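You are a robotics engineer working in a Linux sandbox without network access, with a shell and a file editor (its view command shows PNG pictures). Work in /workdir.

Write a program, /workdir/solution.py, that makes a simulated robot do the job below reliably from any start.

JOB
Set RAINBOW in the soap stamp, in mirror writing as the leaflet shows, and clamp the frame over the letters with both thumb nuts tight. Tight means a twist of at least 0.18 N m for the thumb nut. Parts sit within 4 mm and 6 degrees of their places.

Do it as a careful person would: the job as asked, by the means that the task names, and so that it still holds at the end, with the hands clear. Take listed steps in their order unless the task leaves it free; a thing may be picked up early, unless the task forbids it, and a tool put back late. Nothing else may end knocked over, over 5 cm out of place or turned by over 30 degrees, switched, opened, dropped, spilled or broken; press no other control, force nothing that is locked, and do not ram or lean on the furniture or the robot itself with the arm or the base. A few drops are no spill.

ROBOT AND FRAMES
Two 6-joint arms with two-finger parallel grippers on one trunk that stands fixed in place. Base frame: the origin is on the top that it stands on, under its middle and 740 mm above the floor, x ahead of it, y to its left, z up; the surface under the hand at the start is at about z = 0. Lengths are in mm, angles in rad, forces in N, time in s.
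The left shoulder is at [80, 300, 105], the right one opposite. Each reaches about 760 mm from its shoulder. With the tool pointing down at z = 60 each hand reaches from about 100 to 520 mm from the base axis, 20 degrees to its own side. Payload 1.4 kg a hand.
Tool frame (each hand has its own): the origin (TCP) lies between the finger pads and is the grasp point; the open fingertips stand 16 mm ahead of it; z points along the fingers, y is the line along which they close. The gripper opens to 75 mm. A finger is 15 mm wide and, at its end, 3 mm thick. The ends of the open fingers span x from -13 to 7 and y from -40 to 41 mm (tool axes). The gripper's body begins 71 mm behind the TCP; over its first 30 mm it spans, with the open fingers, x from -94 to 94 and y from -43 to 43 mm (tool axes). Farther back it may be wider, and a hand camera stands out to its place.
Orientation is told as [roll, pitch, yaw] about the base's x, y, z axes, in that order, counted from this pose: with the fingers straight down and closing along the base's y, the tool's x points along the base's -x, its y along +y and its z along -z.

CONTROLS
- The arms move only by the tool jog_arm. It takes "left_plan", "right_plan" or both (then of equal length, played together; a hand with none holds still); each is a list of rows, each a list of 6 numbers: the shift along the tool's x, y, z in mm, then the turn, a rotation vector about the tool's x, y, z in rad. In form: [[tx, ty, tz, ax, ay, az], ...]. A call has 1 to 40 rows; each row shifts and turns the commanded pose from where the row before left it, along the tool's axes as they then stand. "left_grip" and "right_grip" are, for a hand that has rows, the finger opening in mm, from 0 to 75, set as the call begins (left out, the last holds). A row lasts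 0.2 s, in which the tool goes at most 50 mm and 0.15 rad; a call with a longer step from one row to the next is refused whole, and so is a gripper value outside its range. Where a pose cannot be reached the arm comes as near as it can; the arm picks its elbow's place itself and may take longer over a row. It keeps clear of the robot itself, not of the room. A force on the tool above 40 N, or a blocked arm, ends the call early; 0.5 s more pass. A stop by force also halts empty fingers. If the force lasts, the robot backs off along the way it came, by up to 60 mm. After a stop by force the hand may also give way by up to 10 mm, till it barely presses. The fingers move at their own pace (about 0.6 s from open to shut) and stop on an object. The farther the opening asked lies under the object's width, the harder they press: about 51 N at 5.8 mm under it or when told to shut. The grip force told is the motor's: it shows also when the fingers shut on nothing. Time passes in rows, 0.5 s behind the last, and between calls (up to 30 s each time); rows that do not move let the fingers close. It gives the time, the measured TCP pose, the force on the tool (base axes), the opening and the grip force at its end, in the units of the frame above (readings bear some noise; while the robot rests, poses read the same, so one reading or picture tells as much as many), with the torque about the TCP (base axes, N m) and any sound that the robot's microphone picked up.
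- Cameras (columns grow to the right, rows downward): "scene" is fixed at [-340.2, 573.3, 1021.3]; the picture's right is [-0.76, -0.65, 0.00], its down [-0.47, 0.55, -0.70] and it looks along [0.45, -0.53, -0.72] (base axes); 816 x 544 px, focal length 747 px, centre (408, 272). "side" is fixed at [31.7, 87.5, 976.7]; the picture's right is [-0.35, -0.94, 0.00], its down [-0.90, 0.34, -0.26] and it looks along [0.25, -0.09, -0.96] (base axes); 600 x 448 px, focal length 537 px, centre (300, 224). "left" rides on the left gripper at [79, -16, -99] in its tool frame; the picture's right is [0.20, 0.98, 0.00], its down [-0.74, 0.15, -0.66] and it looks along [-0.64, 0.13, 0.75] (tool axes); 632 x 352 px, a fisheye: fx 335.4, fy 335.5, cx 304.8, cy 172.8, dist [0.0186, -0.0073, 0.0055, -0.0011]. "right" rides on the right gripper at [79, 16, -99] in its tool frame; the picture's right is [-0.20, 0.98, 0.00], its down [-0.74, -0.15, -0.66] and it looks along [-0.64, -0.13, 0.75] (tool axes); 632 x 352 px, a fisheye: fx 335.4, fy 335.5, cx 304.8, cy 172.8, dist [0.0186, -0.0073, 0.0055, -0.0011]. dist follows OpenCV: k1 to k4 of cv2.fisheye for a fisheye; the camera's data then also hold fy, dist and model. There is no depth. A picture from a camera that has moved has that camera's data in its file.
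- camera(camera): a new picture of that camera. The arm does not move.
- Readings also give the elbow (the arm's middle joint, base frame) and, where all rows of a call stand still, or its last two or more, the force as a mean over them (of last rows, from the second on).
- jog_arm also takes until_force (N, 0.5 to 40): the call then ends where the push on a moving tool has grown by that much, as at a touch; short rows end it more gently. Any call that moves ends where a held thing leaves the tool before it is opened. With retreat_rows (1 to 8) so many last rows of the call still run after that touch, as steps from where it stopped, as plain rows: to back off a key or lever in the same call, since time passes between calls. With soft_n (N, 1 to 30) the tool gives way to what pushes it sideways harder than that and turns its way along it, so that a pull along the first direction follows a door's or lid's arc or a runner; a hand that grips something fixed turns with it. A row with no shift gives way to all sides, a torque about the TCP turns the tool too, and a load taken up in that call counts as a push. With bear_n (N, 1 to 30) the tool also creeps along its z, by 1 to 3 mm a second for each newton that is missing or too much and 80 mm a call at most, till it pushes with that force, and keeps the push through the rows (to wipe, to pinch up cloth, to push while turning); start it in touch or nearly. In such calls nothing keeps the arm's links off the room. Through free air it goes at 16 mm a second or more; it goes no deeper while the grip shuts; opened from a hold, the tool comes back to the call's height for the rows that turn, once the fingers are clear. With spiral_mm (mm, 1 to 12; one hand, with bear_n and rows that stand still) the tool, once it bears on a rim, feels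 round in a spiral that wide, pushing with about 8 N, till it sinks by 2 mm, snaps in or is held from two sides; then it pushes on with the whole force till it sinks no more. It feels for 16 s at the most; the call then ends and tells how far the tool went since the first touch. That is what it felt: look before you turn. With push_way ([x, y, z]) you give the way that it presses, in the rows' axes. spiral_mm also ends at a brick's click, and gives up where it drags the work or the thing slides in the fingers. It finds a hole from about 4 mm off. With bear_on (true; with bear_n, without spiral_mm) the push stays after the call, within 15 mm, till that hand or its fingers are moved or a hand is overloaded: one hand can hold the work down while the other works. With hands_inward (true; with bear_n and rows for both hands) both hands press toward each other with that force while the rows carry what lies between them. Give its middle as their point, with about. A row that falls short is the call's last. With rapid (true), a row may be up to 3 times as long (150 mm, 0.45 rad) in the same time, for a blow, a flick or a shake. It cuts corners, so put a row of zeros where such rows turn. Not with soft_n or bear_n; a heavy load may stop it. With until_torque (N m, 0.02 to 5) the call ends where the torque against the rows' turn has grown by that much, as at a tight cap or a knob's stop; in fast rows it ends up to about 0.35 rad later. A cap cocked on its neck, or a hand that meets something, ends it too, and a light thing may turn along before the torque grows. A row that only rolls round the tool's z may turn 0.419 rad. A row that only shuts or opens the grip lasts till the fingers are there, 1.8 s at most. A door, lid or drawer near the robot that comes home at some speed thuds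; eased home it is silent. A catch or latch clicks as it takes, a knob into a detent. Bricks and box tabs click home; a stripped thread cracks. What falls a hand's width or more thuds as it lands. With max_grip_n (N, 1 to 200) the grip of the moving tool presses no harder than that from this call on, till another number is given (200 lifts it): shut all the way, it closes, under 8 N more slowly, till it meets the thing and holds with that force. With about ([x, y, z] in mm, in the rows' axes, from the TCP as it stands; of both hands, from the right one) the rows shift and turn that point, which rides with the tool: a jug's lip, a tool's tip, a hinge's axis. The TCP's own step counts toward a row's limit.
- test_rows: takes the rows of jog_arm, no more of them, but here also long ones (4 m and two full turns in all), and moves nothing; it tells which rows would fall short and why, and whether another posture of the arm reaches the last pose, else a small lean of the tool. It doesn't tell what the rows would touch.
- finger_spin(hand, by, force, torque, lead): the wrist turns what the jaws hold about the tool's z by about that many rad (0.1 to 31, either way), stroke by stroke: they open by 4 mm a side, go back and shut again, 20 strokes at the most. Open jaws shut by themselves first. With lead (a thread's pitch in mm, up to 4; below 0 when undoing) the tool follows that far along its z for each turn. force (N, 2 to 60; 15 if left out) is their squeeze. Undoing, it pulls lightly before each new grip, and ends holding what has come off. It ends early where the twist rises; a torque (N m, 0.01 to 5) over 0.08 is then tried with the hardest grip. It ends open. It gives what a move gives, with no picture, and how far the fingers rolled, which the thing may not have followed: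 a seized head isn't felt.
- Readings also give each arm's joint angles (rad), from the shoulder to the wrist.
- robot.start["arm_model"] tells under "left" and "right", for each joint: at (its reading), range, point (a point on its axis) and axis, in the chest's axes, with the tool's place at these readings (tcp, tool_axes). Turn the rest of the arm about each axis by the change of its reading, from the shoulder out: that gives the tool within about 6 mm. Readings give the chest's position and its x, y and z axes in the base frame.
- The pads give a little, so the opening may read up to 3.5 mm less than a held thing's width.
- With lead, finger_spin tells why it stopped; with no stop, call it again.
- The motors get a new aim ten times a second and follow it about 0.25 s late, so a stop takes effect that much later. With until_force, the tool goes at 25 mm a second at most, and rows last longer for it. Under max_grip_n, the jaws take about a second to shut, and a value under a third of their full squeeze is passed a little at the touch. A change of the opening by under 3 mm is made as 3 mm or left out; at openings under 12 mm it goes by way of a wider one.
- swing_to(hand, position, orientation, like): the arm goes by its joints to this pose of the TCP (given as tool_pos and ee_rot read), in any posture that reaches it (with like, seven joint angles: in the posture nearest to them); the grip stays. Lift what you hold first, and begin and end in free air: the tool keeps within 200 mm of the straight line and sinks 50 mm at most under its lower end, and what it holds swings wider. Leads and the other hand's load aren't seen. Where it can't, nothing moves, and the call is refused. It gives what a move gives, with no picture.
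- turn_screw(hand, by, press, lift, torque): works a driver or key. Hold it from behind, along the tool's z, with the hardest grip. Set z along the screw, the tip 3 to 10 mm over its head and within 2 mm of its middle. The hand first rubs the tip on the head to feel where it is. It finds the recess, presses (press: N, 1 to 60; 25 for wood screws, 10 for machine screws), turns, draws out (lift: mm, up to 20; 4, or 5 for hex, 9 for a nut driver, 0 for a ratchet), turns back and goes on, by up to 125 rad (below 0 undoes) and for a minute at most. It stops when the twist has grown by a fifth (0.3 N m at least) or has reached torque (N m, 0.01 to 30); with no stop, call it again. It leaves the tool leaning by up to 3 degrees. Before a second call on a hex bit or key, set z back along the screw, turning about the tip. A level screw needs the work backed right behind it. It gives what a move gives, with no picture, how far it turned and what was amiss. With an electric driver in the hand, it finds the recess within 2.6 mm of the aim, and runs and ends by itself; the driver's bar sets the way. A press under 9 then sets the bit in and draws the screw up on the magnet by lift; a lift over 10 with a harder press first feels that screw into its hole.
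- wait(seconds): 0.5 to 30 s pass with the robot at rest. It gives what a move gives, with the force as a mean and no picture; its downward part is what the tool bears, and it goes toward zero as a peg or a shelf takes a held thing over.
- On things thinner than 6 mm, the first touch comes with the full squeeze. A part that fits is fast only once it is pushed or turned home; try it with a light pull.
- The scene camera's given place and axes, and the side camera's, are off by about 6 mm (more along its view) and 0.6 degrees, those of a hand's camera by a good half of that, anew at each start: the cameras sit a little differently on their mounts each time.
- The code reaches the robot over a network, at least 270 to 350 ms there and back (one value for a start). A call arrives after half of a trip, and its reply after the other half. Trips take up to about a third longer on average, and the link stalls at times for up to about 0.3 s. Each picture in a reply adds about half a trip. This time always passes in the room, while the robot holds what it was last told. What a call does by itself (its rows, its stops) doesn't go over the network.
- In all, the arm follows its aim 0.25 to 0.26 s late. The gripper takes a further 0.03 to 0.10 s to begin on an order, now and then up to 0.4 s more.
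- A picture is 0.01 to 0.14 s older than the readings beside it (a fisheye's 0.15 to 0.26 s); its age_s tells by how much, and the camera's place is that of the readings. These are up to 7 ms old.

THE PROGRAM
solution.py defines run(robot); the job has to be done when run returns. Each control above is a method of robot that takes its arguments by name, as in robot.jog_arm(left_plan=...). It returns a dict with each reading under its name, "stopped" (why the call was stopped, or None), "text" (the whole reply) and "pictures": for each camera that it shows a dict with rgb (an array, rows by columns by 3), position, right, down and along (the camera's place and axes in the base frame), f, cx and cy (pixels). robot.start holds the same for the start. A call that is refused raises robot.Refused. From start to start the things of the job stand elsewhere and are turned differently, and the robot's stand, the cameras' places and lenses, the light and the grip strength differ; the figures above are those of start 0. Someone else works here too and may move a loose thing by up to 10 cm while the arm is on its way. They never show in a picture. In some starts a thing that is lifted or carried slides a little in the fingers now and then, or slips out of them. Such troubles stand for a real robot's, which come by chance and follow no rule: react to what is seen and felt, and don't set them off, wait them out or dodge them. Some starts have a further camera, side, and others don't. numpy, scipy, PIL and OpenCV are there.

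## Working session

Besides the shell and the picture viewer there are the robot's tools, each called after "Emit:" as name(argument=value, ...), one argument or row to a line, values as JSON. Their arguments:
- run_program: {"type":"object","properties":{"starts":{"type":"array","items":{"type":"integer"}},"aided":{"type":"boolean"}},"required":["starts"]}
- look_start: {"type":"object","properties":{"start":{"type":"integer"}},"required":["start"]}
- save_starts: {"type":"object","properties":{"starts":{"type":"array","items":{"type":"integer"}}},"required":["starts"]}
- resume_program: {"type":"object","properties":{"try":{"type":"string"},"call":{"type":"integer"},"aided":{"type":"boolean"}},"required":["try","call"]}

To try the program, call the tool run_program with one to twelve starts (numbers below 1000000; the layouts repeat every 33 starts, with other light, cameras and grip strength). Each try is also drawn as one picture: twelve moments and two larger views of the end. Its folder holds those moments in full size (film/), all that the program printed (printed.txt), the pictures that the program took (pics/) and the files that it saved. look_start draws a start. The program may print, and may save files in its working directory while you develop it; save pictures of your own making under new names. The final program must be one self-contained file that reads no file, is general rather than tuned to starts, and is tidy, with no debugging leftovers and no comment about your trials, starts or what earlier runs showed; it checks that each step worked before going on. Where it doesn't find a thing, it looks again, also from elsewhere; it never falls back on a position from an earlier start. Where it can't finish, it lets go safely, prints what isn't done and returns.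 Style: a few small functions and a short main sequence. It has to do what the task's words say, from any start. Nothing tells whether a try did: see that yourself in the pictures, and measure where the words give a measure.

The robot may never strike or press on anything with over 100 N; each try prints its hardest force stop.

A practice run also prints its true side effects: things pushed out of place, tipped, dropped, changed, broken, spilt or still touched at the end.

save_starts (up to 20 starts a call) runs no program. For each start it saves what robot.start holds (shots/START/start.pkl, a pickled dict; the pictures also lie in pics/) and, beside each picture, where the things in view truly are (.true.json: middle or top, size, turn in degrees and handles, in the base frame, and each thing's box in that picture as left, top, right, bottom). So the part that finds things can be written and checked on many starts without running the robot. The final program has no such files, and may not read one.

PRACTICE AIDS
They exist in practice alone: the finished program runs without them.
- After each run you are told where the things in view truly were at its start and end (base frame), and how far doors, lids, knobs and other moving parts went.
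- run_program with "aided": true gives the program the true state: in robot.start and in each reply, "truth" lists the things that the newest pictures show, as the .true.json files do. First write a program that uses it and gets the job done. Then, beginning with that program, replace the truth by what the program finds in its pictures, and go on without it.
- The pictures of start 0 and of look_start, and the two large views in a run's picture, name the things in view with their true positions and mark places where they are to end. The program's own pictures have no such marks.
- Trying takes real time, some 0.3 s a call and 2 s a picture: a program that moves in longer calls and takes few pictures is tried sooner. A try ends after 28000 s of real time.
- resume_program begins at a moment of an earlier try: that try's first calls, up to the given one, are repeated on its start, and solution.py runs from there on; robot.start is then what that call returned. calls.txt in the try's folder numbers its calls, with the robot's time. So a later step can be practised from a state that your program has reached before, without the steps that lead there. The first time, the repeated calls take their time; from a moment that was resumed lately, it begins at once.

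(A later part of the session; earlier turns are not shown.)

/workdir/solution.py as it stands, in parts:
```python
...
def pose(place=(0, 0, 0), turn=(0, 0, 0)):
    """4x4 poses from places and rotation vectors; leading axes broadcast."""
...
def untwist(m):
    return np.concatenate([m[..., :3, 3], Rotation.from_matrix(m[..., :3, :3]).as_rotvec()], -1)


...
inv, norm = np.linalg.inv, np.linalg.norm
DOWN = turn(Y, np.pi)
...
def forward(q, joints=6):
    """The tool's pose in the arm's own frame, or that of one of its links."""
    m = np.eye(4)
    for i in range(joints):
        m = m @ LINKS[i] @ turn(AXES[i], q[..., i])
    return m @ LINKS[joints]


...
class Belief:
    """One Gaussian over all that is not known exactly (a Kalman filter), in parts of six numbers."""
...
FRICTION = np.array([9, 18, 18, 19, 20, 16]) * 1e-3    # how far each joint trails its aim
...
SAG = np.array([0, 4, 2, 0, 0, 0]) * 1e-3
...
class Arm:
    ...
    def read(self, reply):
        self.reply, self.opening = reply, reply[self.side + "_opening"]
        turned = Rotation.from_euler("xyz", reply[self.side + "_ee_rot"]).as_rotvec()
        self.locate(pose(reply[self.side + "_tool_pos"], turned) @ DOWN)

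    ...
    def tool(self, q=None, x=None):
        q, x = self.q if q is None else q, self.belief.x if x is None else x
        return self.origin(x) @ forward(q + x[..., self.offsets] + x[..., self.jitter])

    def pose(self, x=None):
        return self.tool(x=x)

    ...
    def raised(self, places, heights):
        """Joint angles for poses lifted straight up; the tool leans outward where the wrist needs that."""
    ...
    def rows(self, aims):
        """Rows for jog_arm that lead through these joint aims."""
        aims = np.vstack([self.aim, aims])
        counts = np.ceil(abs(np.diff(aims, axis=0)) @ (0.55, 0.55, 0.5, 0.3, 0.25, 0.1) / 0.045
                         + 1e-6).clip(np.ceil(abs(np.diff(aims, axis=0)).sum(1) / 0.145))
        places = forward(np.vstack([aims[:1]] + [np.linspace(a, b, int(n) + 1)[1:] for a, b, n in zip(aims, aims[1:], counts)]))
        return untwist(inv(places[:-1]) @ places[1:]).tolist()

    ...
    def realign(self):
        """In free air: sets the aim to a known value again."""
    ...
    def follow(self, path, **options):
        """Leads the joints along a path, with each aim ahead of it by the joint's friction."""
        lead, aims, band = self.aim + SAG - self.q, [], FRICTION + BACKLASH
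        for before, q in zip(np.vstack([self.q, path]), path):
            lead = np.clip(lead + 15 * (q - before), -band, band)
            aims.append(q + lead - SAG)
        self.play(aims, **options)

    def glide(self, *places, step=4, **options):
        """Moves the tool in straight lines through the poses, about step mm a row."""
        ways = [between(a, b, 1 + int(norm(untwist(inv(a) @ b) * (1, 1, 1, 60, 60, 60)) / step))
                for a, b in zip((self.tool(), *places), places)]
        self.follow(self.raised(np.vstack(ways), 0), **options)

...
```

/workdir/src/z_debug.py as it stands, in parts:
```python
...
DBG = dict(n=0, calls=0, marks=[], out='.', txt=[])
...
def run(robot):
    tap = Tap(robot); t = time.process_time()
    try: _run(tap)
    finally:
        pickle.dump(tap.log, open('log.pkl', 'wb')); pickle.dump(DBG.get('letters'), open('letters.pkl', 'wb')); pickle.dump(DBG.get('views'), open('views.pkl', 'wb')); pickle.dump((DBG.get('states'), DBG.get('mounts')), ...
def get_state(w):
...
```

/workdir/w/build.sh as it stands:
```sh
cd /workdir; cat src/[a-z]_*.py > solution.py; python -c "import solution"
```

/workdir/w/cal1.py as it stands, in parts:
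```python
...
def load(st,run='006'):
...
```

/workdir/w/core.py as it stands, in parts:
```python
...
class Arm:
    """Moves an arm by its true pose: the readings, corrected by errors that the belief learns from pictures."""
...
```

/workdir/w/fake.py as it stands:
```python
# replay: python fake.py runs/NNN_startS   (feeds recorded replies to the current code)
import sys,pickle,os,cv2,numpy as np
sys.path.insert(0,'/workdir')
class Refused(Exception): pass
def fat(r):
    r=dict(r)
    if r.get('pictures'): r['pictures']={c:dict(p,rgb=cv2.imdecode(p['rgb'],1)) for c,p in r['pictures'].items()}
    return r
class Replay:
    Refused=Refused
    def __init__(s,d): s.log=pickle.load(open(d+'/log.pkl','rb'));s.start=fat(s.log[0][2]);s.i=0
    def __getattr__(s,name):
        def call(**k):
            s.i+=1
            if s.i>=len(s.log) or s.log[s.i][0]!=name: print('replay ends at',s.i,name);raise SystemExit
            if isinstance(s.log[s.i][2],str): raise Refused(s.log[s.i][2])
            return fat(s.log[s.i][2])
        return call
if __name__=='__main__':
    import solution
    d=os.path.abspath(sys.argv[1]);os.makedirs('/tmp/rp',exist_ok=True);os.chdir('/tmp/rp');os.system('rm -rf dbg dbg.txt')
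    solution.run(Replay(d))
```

View /tmp/m.png

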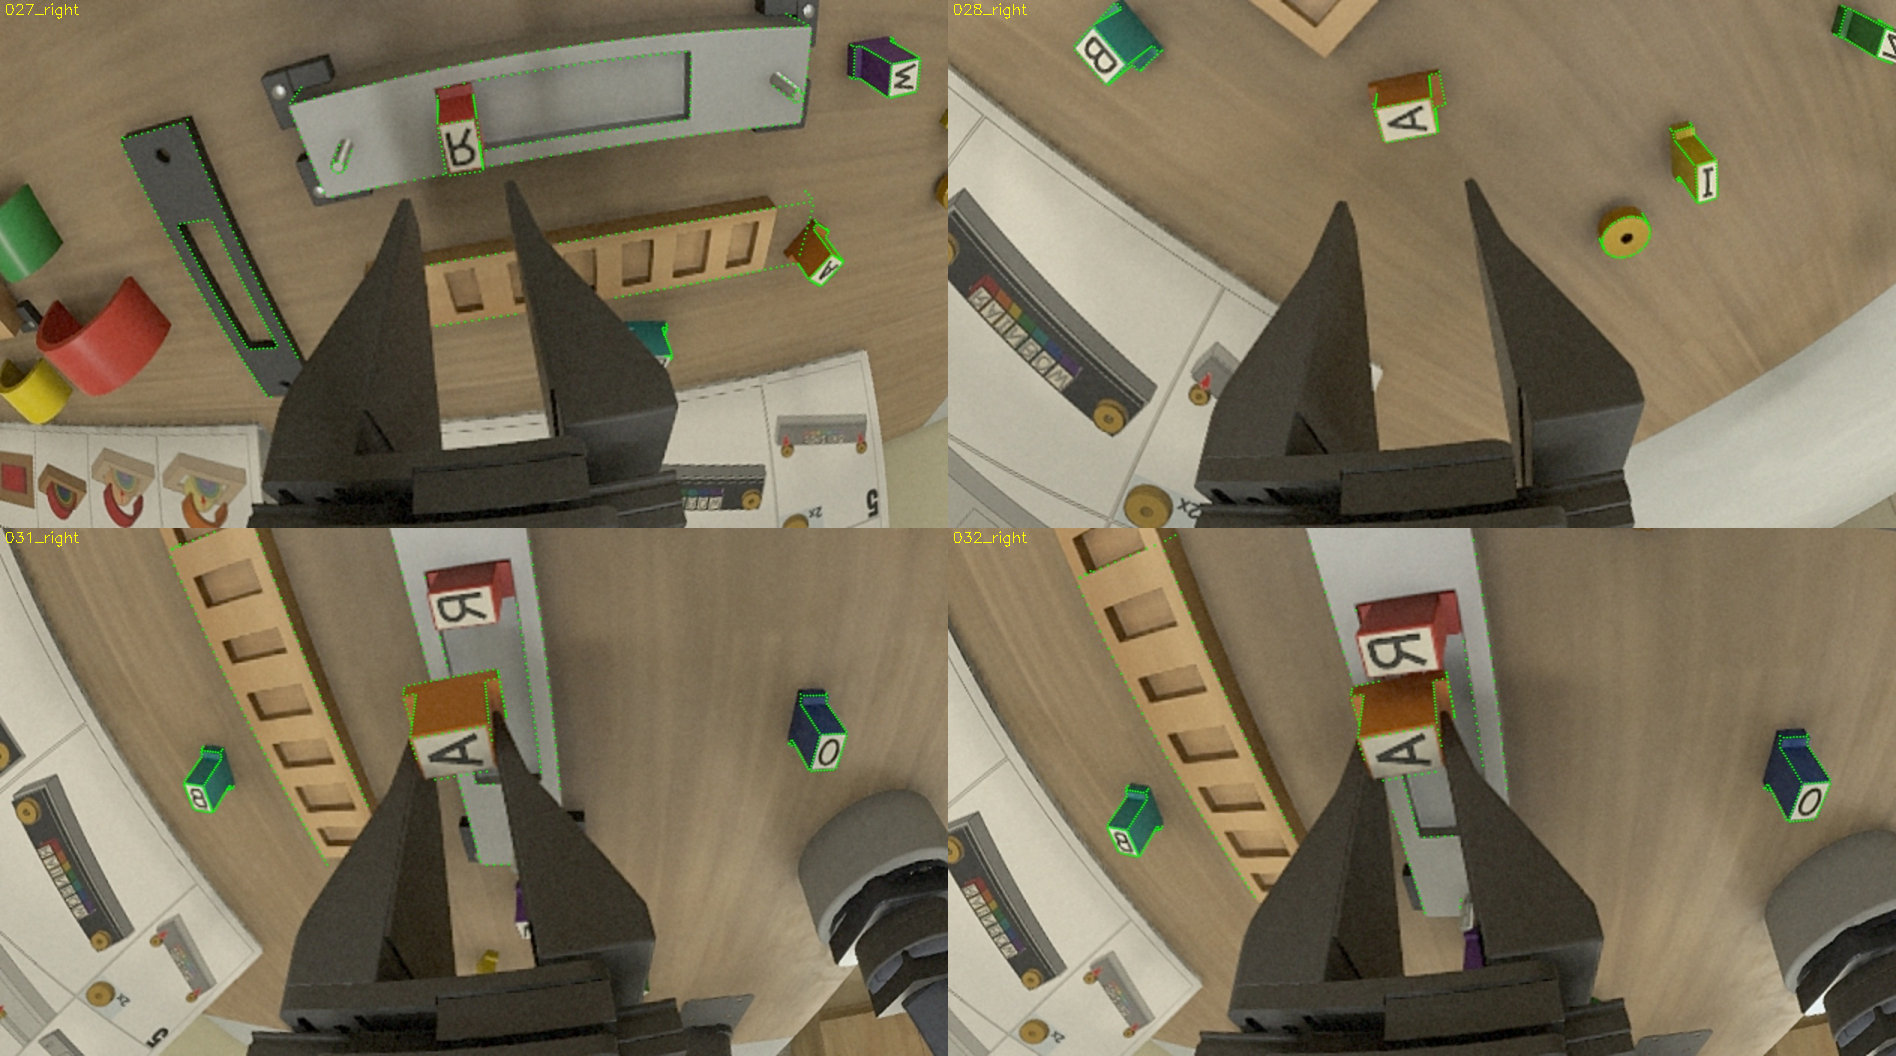

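```bash
cd /workdir; cat >> src/z_debug.py <<'EOF'
_play = Arm.play
def play(a, aims, **k):
    q0, aim0 = a.q, a.aim
    try: _play(a, aims, **k)
    finally: DBG.setdefault('plays', []).append((DBG['calls'], a.side, q0, aim0, np.array(aims), a.q, a.reply[a.side + '_contact_force'], k, a.reply['time_s']))
Arm.play = play
EOF
sed -i "s|pickle.dump(DBG.get('views'), open('views.pkl', 'wb'));|& pickle.dump(DBG.get('plays'), open('plays.pkl', 'wb'));|" src/z_debug.py; sh w/build.sh; cd w; export OMP_NUM_THREADS=1; python fake.py ../runs/013_start0 >/dev/null 2>&1; cp /tmp/rp/plays.pkl ../runs/013_start0; cat > plays.py <<'EOF'
import sys,pickle,glob,numpy as np
np.set_printoptions(linewidth=200,suppress=True,precision=0)
d=glob.glob(f'/workdir/runs/{int(sys.argv[1]):03d}_*')[0]
for c,s,q0,a0,A,q,F,k,t in pickle.load(open(d+'/plays.pkl','rb')):
    if int(sys.argv[2])<=c<=int(sys.argv[3]): print(c,s[0],len(A),'q',(q*100).round(),'moved',(q-q0)*1e3,'last',(A[-1]-(A[-3] if len(A)>2 else a0))*1e3,'aim-q',(A[-1]-q)*1e3,F)
EOF
python plays.py 13 59 97
```

```text
59 r 42 q [  53.   32.  162.  116.    3. -161.] moved [ 1029.  1134.  -980.   958.    22. -1594.] last [ 25.  28. -24.  23.   0. -39.] aim-q [ 15.  21. -20.  19.  20. -16.] [-3.7, -3.8, -0.7]
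61 r 15 q [  54.   38.  176.   96.    2. -150.] moved [  12.   50.  153. -210.   -9.  108.] last [  0.   8.  18. -26.  -0.   0.] aim-q [ 11.  21.  14. -19. -18.  15.] [0.6, -1.8, 1.2]
62 r 17 q [  54.   38.  177.   95.    3. -150.] moved [-4.  7.  3. -6.  7.  0.] last [  5.  11. -11.  11.  12.  10.] aim-q [ 2. -4. -3.  3. -2. -3.] [-0.7, 0.2, -0.6]
63 r 1 q [  54.   38.  177.   95.    3. -150.] moved [ 2.  0. -1.  1.  0.  1.] last [0. 0. 0. 0. 0. 0.] aim-q [ 1. -4. -2.  2. -2. -5.] [-0.7, -0.1, -0.7]
64 r 6 q [  54.   35.  164.  112.    3. -150.] moved [  -2.  -35. -125.  168.   -1.   -2.] last [ -3. -14. -54.  68.   0.  -3.] aim-q [ -6. -31. -21.  22.  -1. -11.] [-0.2, 0.1, -3.0]
65 r 27 q [ 67. -25. 218. 106.  11.  64.] moved [ 125. -601.  535.  -60.   80. 2136.] last [  5. -23.  20.  -2.   3.  82.] aim-q [ 14. -16.  12. -16.  23.  16.] [3.2, 1.3, 1.3]
67 r 8 q [ 65. -20. 226.  95.   9.  63.] moved [ -15.   53.   84. -106.  -17.  -10.] last [ -4.  15.  18. -25.  -4.  -3.] aim-q [-14.  15.  10. -12. -24. -20.] [-1.1, 0.9, 1.5]
70 r 44 q [ 55. -11. 226.  96.   1.  53.] moved [-100.   89.   -2.   10.  -84.  -97.] last [-8. -5.  3.  3.  4. -8.] aim-q [-18. -20.  15.  29.  -9. -27.] [2.7, 4.3, 0.1]
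71 r 1 q [ 55. -11. 226.  96.   1.  52.] moved [-4. -1.  2. -1. -1. -5.] last [ 6.  0.  0. -7.  0.  9.] aim-q [ -9. -20.  13.  22.  -8. -13.] [1.5, 1.0, -0.3]
72 r 6 q [ 55. -16. 210. 116.   1.  52.] moved [  -3.  -48. -159.  202.   -0.   -3.] last [ -0. -12. -70.  82.   0.  -0.] aim-q [-10. -19. -27.  30.  -8. -15.] [-0.7, 1.2, -2.9]
75 r 25 q [ 88.  76.  93. 141.   3. -10.] moved [  335.   919. -1170.   241.    18.  -621.] last [ 14.  39. -49.  10.   1. -26.] aim-q [ 10.  21. -16.  19.  17. -21.] [-5.4, -6.8, -2.5]
77 r 15 q [ 88.  76. 116. 118.   2. -10.] moved [   1.    3.  229. -229.  -11.   -2.] last [  2.   3.  23. -26.  -0.   2.] aim-q [ -3.  10.  19. -16. -21. -13.] [0.8, 2.4, 2.4]
78 r 17 q [ 88.  76. 117. 117.   2. -10.] moved [ -2.   0.  16. -11.   3.   1.] last [  5.  11. -11.  11.  12.  10.] aim-q [  0.  -9. -10.  11.  -1.   0.] [0.7, 2.1, 0.2]
79 r 1 q [ 88.  76. 117. 117.   2. -10.] moved [ 1. -0.  1.  2.  0. -2.] last [0. 0. 0. 0. 0. 0.] aim-q [ -1.  -9. -11.   9.  -2.   2.] [-1.3, -1.6, -0.2]
80 r 1 q [ 88.  76. 117. 117.   2. -10.] moved [ 1. -0. -1. -2. -0.  0.] last [0. 0. 0. 0. 0. 0.] aim-q [ -1.  -9. -10.  11.  -1.   1.] [0.9, 2.7, 0.1]
81 r 6 q [ 88.  76.  99. 136.   2. -10.] moved [  -3.   -4. -184.  190.   -2.   -1.] last [ -4.  43. -86.  82.   0.  -6.] aim-q [-10.  15. -26.  26.   1. -12.] [-4.1, -4.1, -2.3]
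82 r 4 q [ 85.  74. 100. 138.   2.  13.] moved [-28. -23.  13.  18.   4. 228.] last [ -8. -11.   2.   8.   1.  77.] aim-q [-10. -35.   9.  29.  21.  19.] [4.4, 6.3, 0.9]
84 r 4 q [ 88.  76.  92. 141.   3. -12.] moved [  30.   22.  -75.   32.    5. -242.] last [ 10.  10. -25.  11.   0. -80.] aim-q [ 12.  24. -19.  22.  18. -16.] [-3.9, -5.3, -2.0]
86 r 16 q [ 88.  76. 115. 119.   2.  -7.] moved [  -1.    3.  228. -225.   -4.   43.] last [  2.   3.  23. -26.  -0.   0.] aim-q [ -9.  15.  19. -20. -24.  16.] [-0.2, 1.9, 2.2]
87 r 17 q [ 87.  76. 116. 118.   2.  -8.] moved [-2.  1.  6. -3. -0. -2.] last [  5.  11. -11.  11.  12.  10.] aim-q [ 1. -5. -0. -0. -1. -0.] [-2.3, -0.8, 0.1]
88 r 1 q [ 88.  76. 116. 118.   2.  -7.] moved [ 2. -2.  2. -5.  3.  2.] last [0. 0. 0. 0. 0. 0.] aim-q [-1. -3. -2.  4. -3. -2.] [0.7, 0.8, 0.7]
89 r 6 q [ 87.  76. 100. 134.   2.  -8.] moved [  -2.   -4. -162.  166.   -3.   -3.] last [ -5.  43. -78.  74.   0.  -5.] aim-q [-11.  17. -31.  32.  -1. -12.] [-3.5, -3.6, -1.8]
91 r 32 q [100. -17. 214. 105.  14. -60.] moved [ 130. -932. 1145. -293.  119. -518.] last [  1.  16.  52. -59.   0.   9.] aim-q [ 14.  14.  11. -12.  21.  -4.] [0.5, 0.4, 1.5]
93 r 8 q [101. -13. 223.  93.  15. -58.] moved [  11.   43.   88. -119.   13.   19.] last [  3.  12.  20. -28.   3.   5.] aim-q [ 14.  13.  14. -14.  21.  19.] [1.2, -0.9, 1.8]
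96 r 44 q [ 90.  -8. 222.  96.   3. -69.] moved [-106.   46.  -13.   21. -115.  -98.] last [-6. -8.  5.  3.  2. -6.] aim-q [-13. -17.  40.  14. -15. -16.] [1.2, 5.2, 7.0]
97 r 15 q [101. -15. 213. 106.  15. -57.] moved [107. -62. -87.  99. 117. 113.] last [  1.  11.  57. -65.   0.   1.] aim-q [ 17.   8.  17. -16.  21.  16.] [0.5, 0.1, 2.8]
```

```bash
cd /workdir; ls -t w | head -60 | tr '\n' ' '; ls runs; grep -l -i "shake\|dither" w/* 2>/dev/null; cd w;  python plays.py 13 98 190 | grep " 17 q" -B1 | cut -c1-190
```

```text
plays.py calls.py show.sh ed.py maps.py relook.py core.py t7.py a.png t6.py t5.py t4.py meas.pkl t3.py off.py fake.py t2.py t1.py lib.py src_old1 build.sh fing.py t.py truth.py acq.pkl acq.py p1.py cal4.py b.png V3.pkl cal3.py V2.pkl cal2.py V.pkl cal1.py vis0.py lib0.py arm0.py kin.py mont.py m2.png m1.png crop.py 003_start11
004_start0
005_start0
005_start3
006_start10
006_start14
006_start18
006_start3
007_start10
008_start10
008_start14
009_start10
010_start10
011_start0
011_start14
011_start3
012_start0
013_start0
w/core.py
w/p1.py
118 r 14 q [138.  49. 158. 101.   1. -17.] moved [   6.   18.  180. -211.   -9.   42.] last [  0.   7.  19. -25.  -0.   0.] aim-q [  8.  27.   6.  -8. -20.  20.] [0.4, -0.1, 2.1]
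119 r 17 q [137.  51. 158. 101.   2. -17.] moved [-11.  16.   1.  -4.   2.   3.] last [  5.  11. -11.  11.  12.  10.] aim-q [ 7. -8. -9. 13.  1. -1.] [0.3, 0.4, 0.5]
--
127 r 15 q [137.  50. 157. 101.   2. -14.] moved [   6.   30.  169. -206.    3.   40.] last [  0.   7.  19. -25.  -0.   0.] aim-q [ 14.  22.  13. -13. -11.  20.] [0.0, 0.1, 0.9]
128 r 17 q [136.  50. 158. 101.   1. -14.] moved [-6.  4.  4. -7. -8. -3.] last [  5.  11. -11.  11.  12.  10.] aim-q [ 7. -0. -5. 10.  4.  6.] [0.2, 1.2, -0.1]
--
159 r 13 q [137.  49. 158. 102.   2. -16.] moved [ -12.   18.  163. -200.    1.   61.] last [  2.   7.  19. -25.  -0.   0.] aim-q [ -3.  24.  11. -18.  -2.  19.] [0.1, -0.3, 2.6]
160 r 17 q [137.  50. 158. 101.   2. -17.] moved [-2.  7.  4. -7. -3. -5.] last [  5.  11. -11.  11.  12.  10.] aim-q [ 8. -2. -7.  5.  1.  6.] [-0.8, -1.0, -0.5]
```

```bash
cd /workdir/w; cat p1.py | head -80; ls ../runs/005_start0 ../runs/006_start10 ../runs/007_start10 ../runs/008_start10; sed -n 1,12p ../runs/013_start0/calls.txt | cut -c1-300; python - <<'EOF'
import pickle
L=pickle.load(open('/workdir/runs/013_start0/log.pkl','rb'))
for i in (77,78,79): print(L[i][2]['text'],'\n')
EOF
```

```text
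import pickle
BAND=np.array([9,17,17,19,20,15])*1e-3
LOG=[]
class A:
    def __init__(s,robot,h):
        s.r=robot;s.h=h;s.sg=1 if h=='right' else -1;s.base=pose((60,-300*s.sg,105));s.read(robot.start);s.cmd=s.q.copy()
    def read(s,r):
        M=pose(r[s.h+'_tool_pos'],Rotation.from_euler('xyz',r[s.h+'_ee_rot']).as_rotvec())@DOWN
        s.q=inverse(inv(s.base)@M);s.M=M;s.last=r
        if 'short' in r['text'] or r['stopped']: print(r['text'])
    def swing(s,q):
        M=s.base@forward(q);g=s.sg
        s.read(s.r.swing_to(hand=s.h,position=M[:3,3].tolist(),orientation=Rotation.from_matrix((M@DOWN)[:3,:3]).as_euler('xyz').tolist(),like=[g*q[0],q[1],0,q[2],q[3],np.pi/2+g*q[4],g*q[5]]));s.cmd=q.copy()
    def play(s,C,still=2,**k):
        P=forward(np.vstack([s.cmd,C]));rows=untwist(inv(P[:-1])@P[1:]).tolist()+[[0]*6]*still
        for i in range(0,len(rows),40): r=s.r.jog_arm(**{s.h+'_plan':rows[i:i+40]},**k)
        s.cmd=C[-1].copy();s.read(r)
    def follow(s,Q,still=2,band=BAND):
        d=(s.cmd-s.q);C=[];p=s.q
        for q in Q:
            d=np.clip(d+(q-p)*15,-band,band);p=q;C.append(q+d)
        s.play(np.array(C),still)
    def line(s,M,step=10,**k):
        n=int(np.ceil(max(1,norm(M[:3,3]-s.M[:3,3])/step,norm(untwist(inv(M)@s.M)[3:])/.07)))
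        s.follow(inverse(inv(s.base)@between(s.M,M,n)),**k)
    def rep(s,M,tag):
        q=inverse(inv(s.base)@M)
        print(f'{tag:8s}',(s.M[:3,3]-M[:3,3]).round(1),'eq',((s.q-q)*1e3).round(0),'lag',((s.cmd-s.q)*1e3).round(0),s.last[s.h+'_contact_force'],s.last['time_s'])
def run(robot):
    np.set_printoptions(linewidth=200,suppress=True)
    a=A(robot,'right');rng=np.random.default_rng(0)
    H=pose((230,-100,90),Z*np.pi/2)@DOWN
    a.swing(inverse(inv(a.base)@pose((300,-250,120))@DOWN));a.line(H,30)
    for t in range(12):
        M=pose(rng.uniform(-1,1,3)*(40,60,15))@H@twist(rng.normal(size=6)*[0,0,0,.05,.05,.1])
        a.line(M,15);a.rep(M,'move')
        a.play(a.cmd[None],4);a.rep(M,'wait')
        q=inverse(inv(a.base)@M)
        if t%2:
            for i in range(3): a.follow([q]);a.rep(M,'fix')
        else:
            amp=np.linspace(1.6,.6,10)*(-1)**np.arange(10)
            a.play(np.vstack([np.repeat(q+amp[:,None]*BAND*[1,1,-1,1,1,1],2,0),q]));a.rep(M,'dither')
    for d in ((1,0,0),(-1,0,0),(0,1,0),(0,-1,0),(0,0,-1),(0,0,1)):
        for i in range(5):
            M=pose(d)@M;a.line(M);a.rep(M,str(d).replace(' ',''))
../runs/005_start0:
calls.txt
film
film.png
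log.pkl
pics
printed.txt
solution.py

../runs/006_start10:
calls.txt
film
film.png
log.pkl
pics
printed.txt
solution.py

../runs/007_start10:
calls.txt
film
film.png
log.pkl
pics
printed.txt
solution.py

../runs/008_start10:
calls.txt
film
film.png
pics
printed.txt
solution.py
1 1.5 s jog_arm
2 2.5 s swing_to
3 11.6 s jog_arm
4 17.8 s jog_arm
5 19.2 s jog_arm
6 20.2 s swing_to
7 26.3 s jog_arm
8 26.7 s camera
9 33.9 s jog_arm
10 34.2 s camera
11 41.0 s jog_arm
12 41.4 s camera
time_s: 303.9
left_tool_pos: [305.1, 438.8, 151.0]
left_ee_rot: [-0.004, -1.149, 0.53]
left_contact_force: [1.1, 0.1, 0.7]
left_mean force: [0.65, 0.19, 0.48]
left_ft_torque: [-0.04, 0.05, -0.02]
left_opening: 14.0
left_grasp_force: 0.0
left_joint angles: [-0.504, -0.812, 0.0, 2.611, 0.195, 1.592, 0.01]
left_elbow: [-90.0, 216.9, 287.1]
right_tool_pos: [333.2, 19.1, 25.5]
right_ee_rot: [-0.019, -0.04, 0.983]
right_contact_force: [0.8, 2.4, 2.4]
right_mean force: [1.2, 1.49, 1.29]
right_ft_torque: [-0.12, -0.01, -0.07]
right_opening: 34.3
right_grasp_force: 0.0
right_joint angles: [0.88, 0.764, 0.0, 1.157, 1.176, 1.587, -0.103]
right_elbow: [189.1, -144.1, 295.0]
right joints allow a turn about the tool's z of: [2.269, -1.92]
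chest position: [0.0, 0.1, 105.1]
chest axes: [[1.0, 0.0, 0.0], [0.0, 1.0, 0.0], [0.0, 0.0, 1.0]] 

time_s: 310.5
left_tool_pos: [305.1, 438.8, 151.0]
left_ee_rot: [-0.004, -1.148, 0.532]
left_contact_force: [0.9, -0.3, 0.5]
left_mean force: [0.25, 0.5, 0.25]
left_ft_torque: [-0.03, 0.09, -0.05]
left_opening: 14.0
left_grasp_force: 0.0
left_joint angles: [-0.504, -0.813, 0.0, 2.611, 0.195, 1.592, 0.01]
left_elbow: [-90.0, 216.9, 287.1]
right_tool_pos: [332.4, 16.2, 22.9]
right_ee_rot: [-0.023, -0.032, 0.979]
right_contact_force: [0.7, 2.1, 0.2]
right_mean force: [1.35, 1.96, -0.45]
right_ft_torque: [-0.01, 0.0, 0.03]
right_opening: 34.3
right_grasp_force: 0.1
right_joint angles: [0.878, 0.764, 0.0, 1.171, 1.173, 1.59, -0.101]
right_elbow: [189.0, -144.0, 296.0]
right joints allow a turn about the tool's z of: [2.269, -1.92]
chest position: [0.0, 0.1, 105.1]
chest axes: [[1.0, 0.0, 0.0], [0.0, 1.0, 0.0], [0.0, 0.0, 1.0]] 

time_s: 312.7
left_tool_pos: [305.1, 438.9, 151.0]
left_ee_rot: [-0.004, -1.148, 0.532]
left_contact_force: [0.6, 0.6, 0.4]
left_mean force: [0.36, 0.36, 0.63]
left_ft_torque: [-0.04, 0.06, -0.04]
left_opening: 14.0
left_grasp_force: 0.1
left_joint angles: [-0.504, -0.813, 0.0, 2.611, 0.195, 1.592, 0.01]
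left_elbow: [-90.0, 216.9, 287.1]
right_tool_pos: [331.9, 15.9, 22.9]
right_ee_rot: [-0.023, -0.03, 0.981]
right_contact_force: [-1.3, -1.6, -0.2]
right_mean force: [-0.94, -1.24, -0.15]
right_ft_torque: [0.0, 0.01, -0.04]
right_opening: 26.9
right_grasp_force: 37.4
right_joint angles: [0.88, 0.764, 0.0, 1.171, 1.175, 1.59, -0.101]
right_elbow: [189.0, -144.0, 296.0]
right joints allow a turn about the tool's z of: [2.269, -1.92]
chest position: [0.0, 0.1, 105.1]
chest axes: [[1.0, 0.0, 0.0], [0.0, 1.0, 0.0], [0.0, 0.0, 1.0]] 
```

```bash
cd /workdir; cat runs/008_start10/printed.txt | cut -c1-160 | head -90
```

```text
move     [ 0.3 -2.3 -3.3] eq [-6.  5.  9. -6.  0. -3.] lag [ -3. -22.   8. -13.  20. -12.] [1.4, 4.1, 0.5] 8.9
wait     [ 0.4 -2.5 -3.4] eq [-6.  6.  9. -6.  1. -5.] lag [ -3. -23.   8. -13.  19. -10.] [1.6, 3.8, 1.0] 10.7
dither   [-0.2 -0.2 -1.4] eq [-0.  6. -0.  0. -1.  1.] lag [ 0. -6.  0. -0.  1. -1.] [0.5, 0.9, 0.0] 16.1
move     [-0.1 -1.8 -0.4] eq [-4. -4.  7. -2. -2. -1.] lag [ -5.  21. -24.  21. -18.  16.] [-3.0, -3.6, -1.9] 18.3
wait     [-0.  -1.7 -0.2] eq [-4. -1.  3.  2. -2.  0.] lag [ -5.  18. -20.  17. -18.  15.] [-3.5, -3.9, -1.8] 20.1
fix      [-0.   0.4 -0.1] eq [ 2. -1.  2. -3.  3.  0.] lag [  7.  18. -19. -14.   7.   7.] [-1.0, -3.0, -0.8] 21.5
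fix      [-0.2 -1.6  0.1] eq [-3. -2.  2.  3. -2. -1.] lag [ -6.  19. -19.  16. -18.   1.] [-2.8, -2.3, -1.3] 23.0
fix      [ 0.4  0.8 -0.1] eq [ 2. -1.  1. -4.  2. -0.] lag [  7.  18. -18. -15.   8.  11.] [-1.8, -2.7, -0.5] 24.4
move     [-0.3  0.6 -1.3] eq [ 1.  7. -1. -1. -3. -1.] lag [  8. -24.  18. -18.  23.  16.] [2.0, 2.2, 1.3] 26.6
wait     [-0.3  0.5 -1.4] eq [ 2.  5.  1. -2. -1. -2.] lag [  7. -22.  16. -17.  21.  17.] [2.1, 2.6, 1.3] 28.4
dither   [-0.3 -0.1 -1.5] eq [ 1.  3.  3. -3. -1. -3.] lag [-1. -3. -3.  3.  1.  3.] [0.4, -0.1, -0.2] 33.8
move     [ 0.3 -0.6 -0.5] eq [-4.  0.  1. -0. -4. -5.] lag [ -5.  17. -18.  19. -16.  20.] [-2.8, -3.4, -0.9] 36.0
wait     [ 0.4 -0.5 -0.4] eq [-5. -0.  1. -1. -5. -3.] lag [ -4.  17. -18.  20. -15.  18.] [-2.6, -3.2, -1.1] 37.9
fix      [-0.4  0.8 -0. ] eq [ 2.  2. -3.  1. -1.  1.] lag [  7.  15. -14.  18.  21.  14.] [-0.9, -2.7, -1.4] 39.3
fix      [ 0.9 -1.2 -0.3] eq [-4. -1.  2. -1.  1. -0.] lag [ -5. -15.  15.   3.  19.  -1.] [0.7, 3.4, 0.1] 40.7
fix      [-0.7  0.1 -0.1] eq [ 2.  2. -1.  2.  1.  1.] lag [  7.  -8. -16.  17.   2.  -1.] [0.1, -2.0, -2.2] 42.1
move     [-0.6  0.2 -1.8] eq [ 1.  8. -2.  3. -3. -3.] lag [  8.   9. -15.  16.  23.  18.] [-1.4, -3.4, -2.2] 44.1
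wait     [-0.5  0.3 -1.7] eq [ 1.  9. -3.  3. -3. -3.] lag [  8.   8. -14.  16.  23.  18.] [-0.5, -3.5, -1.9] 45.9
dither   [-0.3 -0.7 -2.9] eq [ 0.  9.  3.  0.  1. -2.] lag [-0. -9. -3. -0. -1.  2.] [-0.2, -1.0, -0.6] 51.4
move     [-0.7 -2.6 -3.3] eq [-8.  5.  9. -2. -6. -4.] lag [ -1. -22.   8.  21. -14. -11.] [1.8, 3.2, -0.3] 53.8
wait     [-0.8 -2.6 -3.3] eq [-8.  5. 10. -2. -6. -4.] lag [ -1. -22.   7.  21. -14. -11.] [1.6, 2.4, 0.5] 55.6
fix      [-1.2 -1.9 -2.3] eq [-1.  5.  6.  2.  1. -2.] lag [ 10. -22. -23.  17.  19.  17.] [0.6, 0.3, -2.6] 57.0
fix      [ 1.   0.7 -0.9] eq [-2.  7. -4. -1. -2. -1.] lag [ 11. -24. -13. -10.   2.  16.] [-0.1, -1.8, -1.8] 58.5
fix      [-0.4 -0.6 -1.6] eq [-0.  5.  2.  0.  0. -1.] lag [  9. -22.  15.   2.  20.  16.] [3.1, 2.1, 0.8] 59.9
move     [1.  0.4 0.3] eq [-5.  3. -4.  2. -5. -9.] lag [ 14. -20.  21. -21. -15.  24.] [2.6, 2.1, 1.1] 61.7
wait     [0.9 0.5 0.2] eq [-5.  3. -4.  1. -7. -7.] lag [ 14. -20.  21. -20. -13.  22.] [3.5, 1.1, 1.3] 63.5
dither   [-0.4 -0.6 -1.6] eq [ 0.  3.  4. -2.  1. -2.] lag [-0. -3. -4.  2. -1.  2.] [0.0, -0.7, 0.4] 68.9
move     [-0.5  0.1 -2. ] eq [-1.  1.  7. -7. -3.  1.] lag [ -8.  16. -24.  26. -17. -16.] [-3.5, -3.1, -2.4] 70.7
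wait     [-0.3  0.2 -1.9] eq [-1.  1.  6. -7. -3.  1.] lag [ -8.  16. -23.  26. -17. -16.] [-2.5, -2.6, -2.5] 72.5
fix      [-0.1  0.4 -0.2] eq [ 3.  1. -1. -0.  3.  0.] lag [  2.  -6. -16.  19.  17. -15.] [-1.4, -1.1, -1.0] 74.0
fix      [ 0.1  0.2 -0.1] eq [-2.  1. -1.  0. -4. -1.] lag [ -7. -18.  -7.  19. -16. -14.] [-0.3, 0.9, -2.0] 75.4
fix      [-0.4  0.5  0.1] eq [ 4. -1.  0. -0.  2.  1.] lag [  5. -16.   4.  17.  18.  -4.] [1.5, 1.7, 0.2] 76.8
move     [-0.7  1.  -0.1] eq [ 4.  2. -2.  0.  0. -2.] lag [  5.  15. -15.  19.  20.  17.] [-1.3, -3.5, -2.2] 79.2
wait     [-0.7  1.1  0. ] eq [ 4.  2. -3.  1.  0. -0.] lag [  5.  15. -14.  18.  20.  15.] [-1.1, -3.6, -1.7] 81.0
dither   [-0.2 -1.  -1.4] eq [-1.  3.  3.  1. -1. -1.] lag [ 1. -3. -3. -1.  1.  1.] [-0.3, -1.3, -1.6] 86.4
move     [ 1.2 -2.1 -3. ] eq [-8.  6.  6. -3. -1. -7.] lag [ -1. -23.  11. -16.  21.  22.] [2.2, 4.0, 0.6] 88.5
wait     [ 1.3 -2.2 -3. ] eq [-9.  6.  6. -3. -1. -6.] lag [ -0. -23.  11. -16.  21.  21.] [2.8, 4.0, 1.4] 90.3
fix      [-0.7 -1.3 -2.2] eq [1. 8. 2. 3. 3. 4.] lag [  8. -25. -19.  16.  17.  11.] [1.6, -0.6, -3.1] 91.7
fix      [ 0.8  0.6 -2. ] eq [-3.  7.  0. -5. -2. -2.] lag [  2. -24. -17. -14. -18. -13.] [0.2, -0.3, -2.3] 93.1
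fix      [ 0.1 -0.1 -1.6] eq [-0.  7. -0. -0.  1.  1.] lag [  9. -24. -17.  19.  19.  11.] [1.4, 1.1, -1.7] 94.5
move     [ 0.2 -1.   0.9] eq [-4. -7.  5. -2. -6. -5.] lag [ 13.  24. -22.  21. -14. -10.] [-2.0, -4.8, -1.2] 96.8
wait     [ 0.2 -0.7  1. ] eq [-4. -8.  5. -3. -5. -6.] lag [ 13.  25. -22.  22. -15.  -9.] [-2.8, -4.7, -2.4] 98.6
dither   [ 0.2 -0.1 -1.2] eq [-1.  3.  1. -2. -2. -2.] lag [ 1. -3. -1.  2.  2.  2.] [0.0, -1.5, -0.1] 104.0
move     [-0.7 -1.4 -1.1] eq [-5.  8. -4.  9. -6.  4.] lag [ -4. -25.  21.  10. -14. -19.] [1.8, 3.3, 0.7] 106.0
wait     [-0.8 -1.6 -1.1] eq [-6.  7. -3.  9. -6.  4.] lag [ -3. -24.  20.  10. -14. -19.] [2.8, 3.2, 0.8] 107.8
fix      [-0.3 -0.4 -0.6] eq [ 0.  7. -4.  7.  1. -2.] lag [  9. -24.  21. -26.  19. -13.] [1.8, 2.6, 1.2] 109.2
fix      [-0.2 -0.7 -0.7] eq [-1.  5. -3.  5. -1. -1.] lag [  2. -22.  20. -24.  12.  16.] [2.8, 2.1, 1.3] 110.7
fix      [-0.5 -0.5 -0.7] eq [ 1.  6. -3.  6.  0. -1.] lag [  8. -23.  20. -25.  20.  16.] [1.9, 2.0, 0.8] 112.1
(1,0,0)  [-0.1 -1.8 -1.1] eq [-4.  2.  3.  2.  0.  1.] lag [ -5. -19.  14. -21.  15.  -6.] [1.1, 2.4, 1.2] 113.5
(1,0,0)  [-0.9  1.3  0.6] eq [ 6.  2. -5.  4.  1.  3.] lag [  3. -15. -12. -23.  11. -18.] [-0.1, -0.6, -2.2] 114.9
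(1,0,0)  [-1.  -0.1  0.2] eq [ 1. -2.  2.  1. -2.  3.] lag [-10.  -7.  11. -20.  -6. -18.] [1.7, 2.0, 0.5] 116.3
(1,0,0)  [2.  1.3 0.9] eq [-3.  4. -9.  0.  1.  2.] lag [ -6.  13.  -8. -19.  19. -17.] [-3.2, -2.2, -0.9] 117.8
(1,0,0)  [-0.4 -1.1 -0.5] eq [-1. -1.  4.  1. -0. -3.] lag [ -4.  -4.  13. -13.  12. -12.] [0.9, 1.8, 1.0] 119.2
(-1,0,0) [-0.3  0.6  0. ] eq [ 3.  2. -3.  2.  1.  1.] lag [  6. -19.   3. -21.  12.  14.] [0.2, 0.0, -0.4] 120.6
(-1,0,0) [ 0.7  0.9 -0.3] eq [-2.  4. -4. -1. -3. -0.] lag [  5. -21.  21. -18.  -2.  15.] [3.1, 2.6, 0.6] 122.0
(-1,0,0) [ 0.6 -0.2 -0.9] eq [-2.  4. -0. -1.  1.  2.] lag [ 11. -21.  17. -16.  19.  13.] [2.8, 1.9, 0.5] 123.4
(-1,0,0) [-0.5 -0.3 -1.7] eq [ 1.  8. -1.  3.  0. -1.] lag [  8. -25.  18.  -6.   4.  16.] [2.1, 2.1, 1.2] 124.8
(-1,0,0) [ 0.3  0.2 -2.1] eq [-1.  9. -2.  0. -2. -3.] lag [ 10. -26.  19. -19.  -4.  18.] [2.9, 1.7, 1.1] 126.2
(0,1,0)  [ 0.3 -1.  -1.8] eq [-2.  7.  1.  1.  2. -1.] lag [ 11. -24.  -7. -11.  15.  16.] [1.6, 0.7, -1.5] 127.6
(0,1,0)  [-1.7  0.2 -1.9] eq [ 4.  5.  3. -0. -2.  2.] lag [  5. -22. -20. -12. -13.  13.] [0.6, -0.2, -1.5] 129.0
(0,1,0)  [ 1.2 -1.1  0.1] eq [-5.  1. -1.  1.  2. -1.] lag [ -4. -18. -16.   1.  13.  13.] [-0.6, -0.7, -2.1] 130.4
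(0,1,0)  [-0.6  0.9 -0.1] eq [ 1. -2.  2. -4. -4.  3.] lag [  8.  14. -19.  -7. -11.  12.] [-1.7, -3.7, -1.5] 131.9
(0,1,0)  [-0.1  1.5  0.7] eq [ 5.  0. -4.  0.  3.  0.] lag [  4.  17. -13.  19.  17.  -4.] [-2.8, -3.9, -1.0] 133.3
(0,-1,0) [-0.6 -1.  -1.1] eq [-3.  1.  4.  0. -5. -1.] lag [ -6. -18.  13.   8. -15. -14.] [1.8, 2.9, 0.5] 134.7
(0,-1,0) [-0.5  0.4 -0.9] eq [ 3.  4. -1.  1.  1. -3.] lag [  6. -21.  14.  -7.  19. -12.] [2.4, 3.0, 1.0] 136.1
(0,-1,0) [ 0.5 -0.1 -1.5] eq [-2.  5.  0. -2. -1.  2.] lag [ -7. -22.  17. -17.   3.   9.] [2.0, 3.5, 0.9] 137.5
(0,-1,0) [-0.5 -0.7 -1.9] eq [-1. 11. -3.  6. -1. -1.] lag [ -2. -28.  20.  -1.  14. -14.] [2.5, 3.9, 0.9] 138.9
(0,-1,0) [-0.2  0.5 -2.3] eq [ 2. 11. -3.  1.  0.  0.] lag [-11. -28.  20. -20.  20. -15.] [2.0, 3.4, 0.7] 140.3
(0,0,-1) [ 0.4 -0.4 -2.1] eq [-1. 10. -2.  2.  1. -3.] lag [ -8. -27.  19. -21.  13. -12.] [2.6, 3.6, 0.2] 141.8
(0,0,-1) [-1.7  0.8 -2.7] eq [ 6.  9.  1. -0. -0.  2.] lag [  3. -26.  16. -19.   4.  13.] [2.6, 2.8, 0.9] 143.2
(0,0,-1) [ 0.8 -1.7 -1.7] eq [-7.  9. -2.  4. -1. -1.] lag [ -2. -26.  19. -23.  13. -14.] [2.2, 3.2, 0.9] 144.6
(0,0,-1) [-0.5 -0.3 -3.4] eq [ 1.  7.  7. -7.  0.  1.] lag [  8. -24.  10. -12.  20.   4.] [2.4, 2.9, 1.2] 146.0
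(0,0,-1) [ 0.5 -2.  -2. ] eq [-6.  6.  2.  1.  0. -1.] lag [  2. -23. -19.  18.  15. -10.] [1.4, 0.6, -1.9] 147.4
(0,0,1)  [-0.7 -0.6 -2.9] eq [ 1.  8.  4. -2.  0.  1.] lag [  8. -25. -21.  21.   8.   7.] [0.6, -0.3, -2.2] 148.8
(0,0,1)  [-0.4 -1.6 -3.3] eq [-2.  6.  8. -4.  0.  0.] lag [  0. -23. -25.  23.   2.  -8.] [-0.1, 0.3, -2.6] 150.2
(0,0,1)  [-1.8 -0.9 -2.7] eq [ 2.  6.  5.  1. -2. -0.] lag [  7. -23. -22.  18.  -1.  -9.] [0.6, 0.3, -2.3] 151.6
(0,0,1)  [-0.1 -2.  -1.8] eq [-3.  6.  3.  3.  2.  0.] lag [ -6. -23. -20.  16.  18.  -8.] [-1.0, 0.6, -2.8] 153.1
(0,0,1)  [-1.6  1.  -2.3] eq [ 6.  7.  2. -1. -2.  1.] lag [  3. -24. -19.  20.  -7. -12.] [1.0, -0.2, -2.3] 154.5
```

```bash
cd /workdir; cat > w/p2.py <<'EOF'
def run(robot):
    np.set_printoptions(linewidth=200,suppress=True,precision=0)
    b=Belief();a=Arm(robot,'right',b);rng=np.random.default_rng(0);a.realign()
    S=FRICTION*(1,1,-1,1,1,1)
    def raw(C,rest=2):
        P=forward(np.vstack([a.aim,C]));rows=untwist(inv(P[:-1])@P[1:]).tolist()+[[0]*6]*rest
        for i in range(0,len(rows),40): r=robot.jog_arm(right_plan=rows[i:i+40])
        a.aim=C[-1];a.read(r)
    def sh(hi,lo,n,rep): return np.outer(np.repeat(np.linspace(hi,lo,n)*(-1)**np.arange(n),rep),S)
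    V=dict(cur=lambda g:a.play(np.vstack([g+sh(1.5,.6,8,2),g])),old=lambda g:raw(np.vstack([g+sh(1.6,.6,10,2),g])),
           zero=lambda g:raw(np.vstack([g+sh(1.5,.1,12,2),g])),fast=lambda g:raw(np.vstack([g+sh(2.2,.2,24,1),g])),slow=lambda g:raw(np.vstack([g+sh(1.4,.2,9,4),g])))
    E={k:[] for k in V};G=[]
    for t in range(8):
        M=pose((rng.uniform(150,330),rng.uniform(-150,60),75),Z*rng.uniform(0,1.5))@DOWN
        for k,f in V.items():
            a.follow(np.linspace(a.q,a.raised(M,45),12)[1:]);a.glide(M)
            q=a.raised(M,0);e0=(a.tool()-M)[:3,3];G.append(np.r_[(a.q-q)*1e3,e0*10])
            f(q-SAG);E[k].append(np.r_[(a.q-q)*1e3,(a.tool()-M)[:3,3]*10])
    for k in E: print(k,'mean',np.mean(E[k],0),'sd',np.std(E[k],0),'max',np.abs(E[k]).max(0))
    print('glide','mean',np.mean(G,0),'sd',np.std(G,0),'max',np.abs(G).max(0))
    pickle.dump((E,G),open('E.pkl','wb'))
EOF
cat src/[a-z]_*.py w/p2.py > solution.py
```

```text
(no output)
```

Emit:
run_program(
  starts=[0,10],
  aided=true,
)

```text
start 0: the program ran to its end; ended at 570 s after 121 calls; force stops 0; side effects: none; picture: runs/014_start0/film.png
truly, at the start (base frame, mm): red letter block middle [395.0, -165.0, 15.0], turned 26.0 degrees; orange letter block middle [330.0, 1.0, 15.0], turned -125.0 degrees; yellow letter block middle [261.0, 106.0, 15.0], turned 154.0 degrees; green letter block middle [150.0, 113.0, 15.0], turned -136.0 degrees; teal letter block middle [381.0, -101.0, 15.0], turned 165.0 degrees; blue letter block middle [76.0, -103.0, 15.0], turned 0.0 degrees; purple letter block middle [217.0, 20.0, 15.0], turned 8.0 degrees; clamp frame middle [292.0, -329.0, 4.0], turned -5.0 degrees; thumb nut middle [306.0, 121.0, 6.0], turned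 64.0 degrees; thumb nut middle [146.0, -212.0, 6.0], turned 5.0 degrees; red soap arch middle [298.0, -442.0, 27.0], turned -86.0 degrees; letter rack middle [315.0, -140.0, 6.0], turned -90.0 degrees; stamp leaflet middle [552.0, -106.0, 133.0], turned -93.0 degrees; soap stamp body middle [217.0, -140.0, 20.0], turned -90.0 degrees; green soap arch middle [213.0, -458.0, 17.0], turned -94.0 degrees; yellow soap arch middle [355.0, -600.0, 20.0], turned -93.0 degrees
truly, at the end (base frame, mm): red letter block middle [395.0, -165.0, 15.0], turned 26.0 degrees; orange letter block middle [330.0, 1.0, 15.0], turned -125.0 degrees; yellow letter block middle [261.0, 106.0, 15.0], turned 154.0 degrees; green letter block middle [150.0, 113.0, 15.0], turned -136.0 degrees; teal letter block middle [381.0, -101.0, 15.0], turned 165.0 degrees; blue letter block middle [76.0, -103.0, 15.0], turned 0.0 degrees; purple letter block middle [217.0, 20.0, 15.0], turned 8.0 degrees; clamp frame middle [292.0, -329.0, 4.0], turned -5.0 degrees; thumb nut middle [306.0, 121.0, 6.0], turned 64.0 degrees; thumb nut middle [146.0, -212.0, 6.0], turned 5.0 degrees; soap stamp body middle [217.0, -140.0, 20.0], turned -90.0 degrees; letter rack middle [315.0, -140.0, 6.0], turned -90.0 degrees; stamp leaflet middle [552.0, -106.0, 133.0], turned -93.0 degrees; red soap arch middle [298.0, -442.0, 27.0], turned -86.0 degrees
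cur mean [-4.  2. -2. -3. -2. -3. 18.  3. -3.] sd [2. 2. 3. 5. 3. 2. 7. 8. 9.] max [ 8.  4.  7. 10.  6.  7. 28. 20. 15.]
old mean [ -3.   2.   0.  -4.  -0.  -4.  15.   0. -10.] sd [ 1.  3.  5.  7.  2.  2.  6.  4. 17.] max [ 5.  8. 11. 14.  5.  6. 23.  7. 34.]
zero mean [-4.  4. -2. -3. -0. -4. 19.  1. -8.] sd [ 2.  2.  5.  7.  3.  2.  6.  3. 15.] max [ 8.  8.  9. 13.  4.  6. 29.  6. 31.]
fast mean [-4.  5. -4. -1.  2.  1. 21.  3. -6.] sd [ 2.  4.  5.  6.  3.  2.  6.  7. 14.] max [ 7. 11. 11. 10.  7.  5. 31. 13. 32.]
slow mean [-4.  3. -3. -3. -1. -4. 19.  5. -2.] sd [ 1.  4.  5.  8.  3.  2.  4.  7. 12.] max [ 5. 10. 10. 12.  4.  9. 24. 13. 28.]
glide mean [-1. -2. -3. -3. -1. -1. 10. 10. 10.] sd [ 2.  4.  5.  6.  2.  3.  7.  6. 17.] max [ 7.  8. 13. 15.  4. 10. 27. 20. 43.]

start 10: the program ran to its end; ended at 567 s after 121 calls; force stops 0; side effects: none; picture: runs/014_start10/film.png
truly, at the start (base frame, mm): red letter block middle [367.0, 99.0, 15.0], turned 170.0 degrees; orange letter block middle [381.0, -264.0, 15.0], turned -123.0 degrees; yellow letter block middle [83.0, 146.0, 15.0], turned 173.0 degrees; green letter block middle [386.0, -108.0, 15.0], turned -72.0 degrees; teal letter block middle [155.0, -110.0, 15.0], turned 76.0 degrees; blue letter block middle [418.0, 135.0, 15.0], turned -173.0 degrees; purple letter block middle [250.0, 141.0, 15.0], turned -125.0 degrees; clamp frame middle [290.0, -212.0, 4.0], turned 0.0 degrees; thumb nut middle [382.0, 8.0, 6.0], turned -34.0 degrees; thumb nut middle [151.0, 257.0, 6.0], turned -10.0 degrees; red soap arch middle [298.0, -342.0, 27.0], turned -86.0 degrees; green soap arch middle [213.0, -358.0, 17.0], turned -94.0 degrees; yellow soap arch middle [355.0,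 -500.0, 20.0], turned -93.0 degrees; rainbow leaflet middle [529.0, -500.0, 133.0], turned -90.0 degrees; rainbow mould middle [240.0, -500.0, 20.0], turned -90.0 degrees; letter rack middle [315.0, -40.0, 6.0], turned -90.0 degrees
truly, at the end (base frame, mm): red letter block middle [367.0, 99.0, 15.0], turned 170.0 degrees; orange letter block middle [381.0, -264.0, 15.0], turned -123.0 degrees; yellow letter block middle [83.0, 146.0, 15.0], turned 173.0 degrees; green letter block middle [386.0, -108.0, 15.0], turned -72.0 degrees; teal letter block middle [155.0, -110.0, 15.0], turned 76.0 degrees; blue letter block middle [418.0, 135.0, 15.0], turned -173.0 degrees; purple letter block middle [250.0, 141.0, 15.0], turned -125.0 degrees; clamp frame middle [290.0, -212.0, 4.0], turned 0.0 degrees; thumb nut middle [382.0, 8.0, 6.0], turned -34.0 degrees; thumb nut middle [151.0, 257.0, 6.0], turned -10.0 degrees; soap stamp body middle [217.0, -40.0, 20.0], turned -90.0 degrees; letter rack middle [315.0, -40.0, 6.0], turned -90.0 degrees; green soap arch middle [213.0, -358.0, 17.0], turned -94.0 degrees; red soap arch middle [298.0, -342.0, 27.0], turned -86.0 degrees; stamp leaflet middle [553.0, -19.0, 133.0], turned -93.0 degrees
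cur mean [  2.   3.   1.  -2.   1.   5.  -5.   7. -11.] sd [ 3.  4.  3.  3.  2.  3. 10.  7. 11.] max [ 7.  7.  7.  8.  3.  9. 21. 16. 22.]
old mean [  3.   5.   2.  -1.   2.   4. -10.   2. -21.] sd [ 3.  3.  3.  4.  1.  4. 10.  5. 13.] max [ 9.  7.  7.  7.  4. 10. 29. 12. 44.]
zero mean [  4.   4.  -2.   1.   0.   4. -11.   7.  -8.] sd [ 2.  3.  4.  6.  1.  4. 11.  9. 11.] max [ 7.  9.  5.  8.  2.  9. 23. 24. 28.]
fast mean [  4.   4.   1.   0.   3.   4.  -8.   1. -13.] sd [ 3.  2.  5.  5.  4.  2. 11.  3. 10.] max [10.  5.  9.  9. 10.  6. 30.  6. 25.]
slow mean [  4.   1.   4.  -4.   2.   3.  -9.   3. -13.] sd [ 3.  2.  4.  4.  2.  3. 12.  4. 10.] max [ 8.  5. 10. 12.  4. 10. 26.  8. 24.]
glide mean [ 2. -2.  3. -2. -1.  2. -9.  4. -2.] sd [ 4.  3.  6.  6.  2.  2. 12.  9. 15.] max [12.  7. 18. 20.  6.  9. 35. 20. 41.]
```

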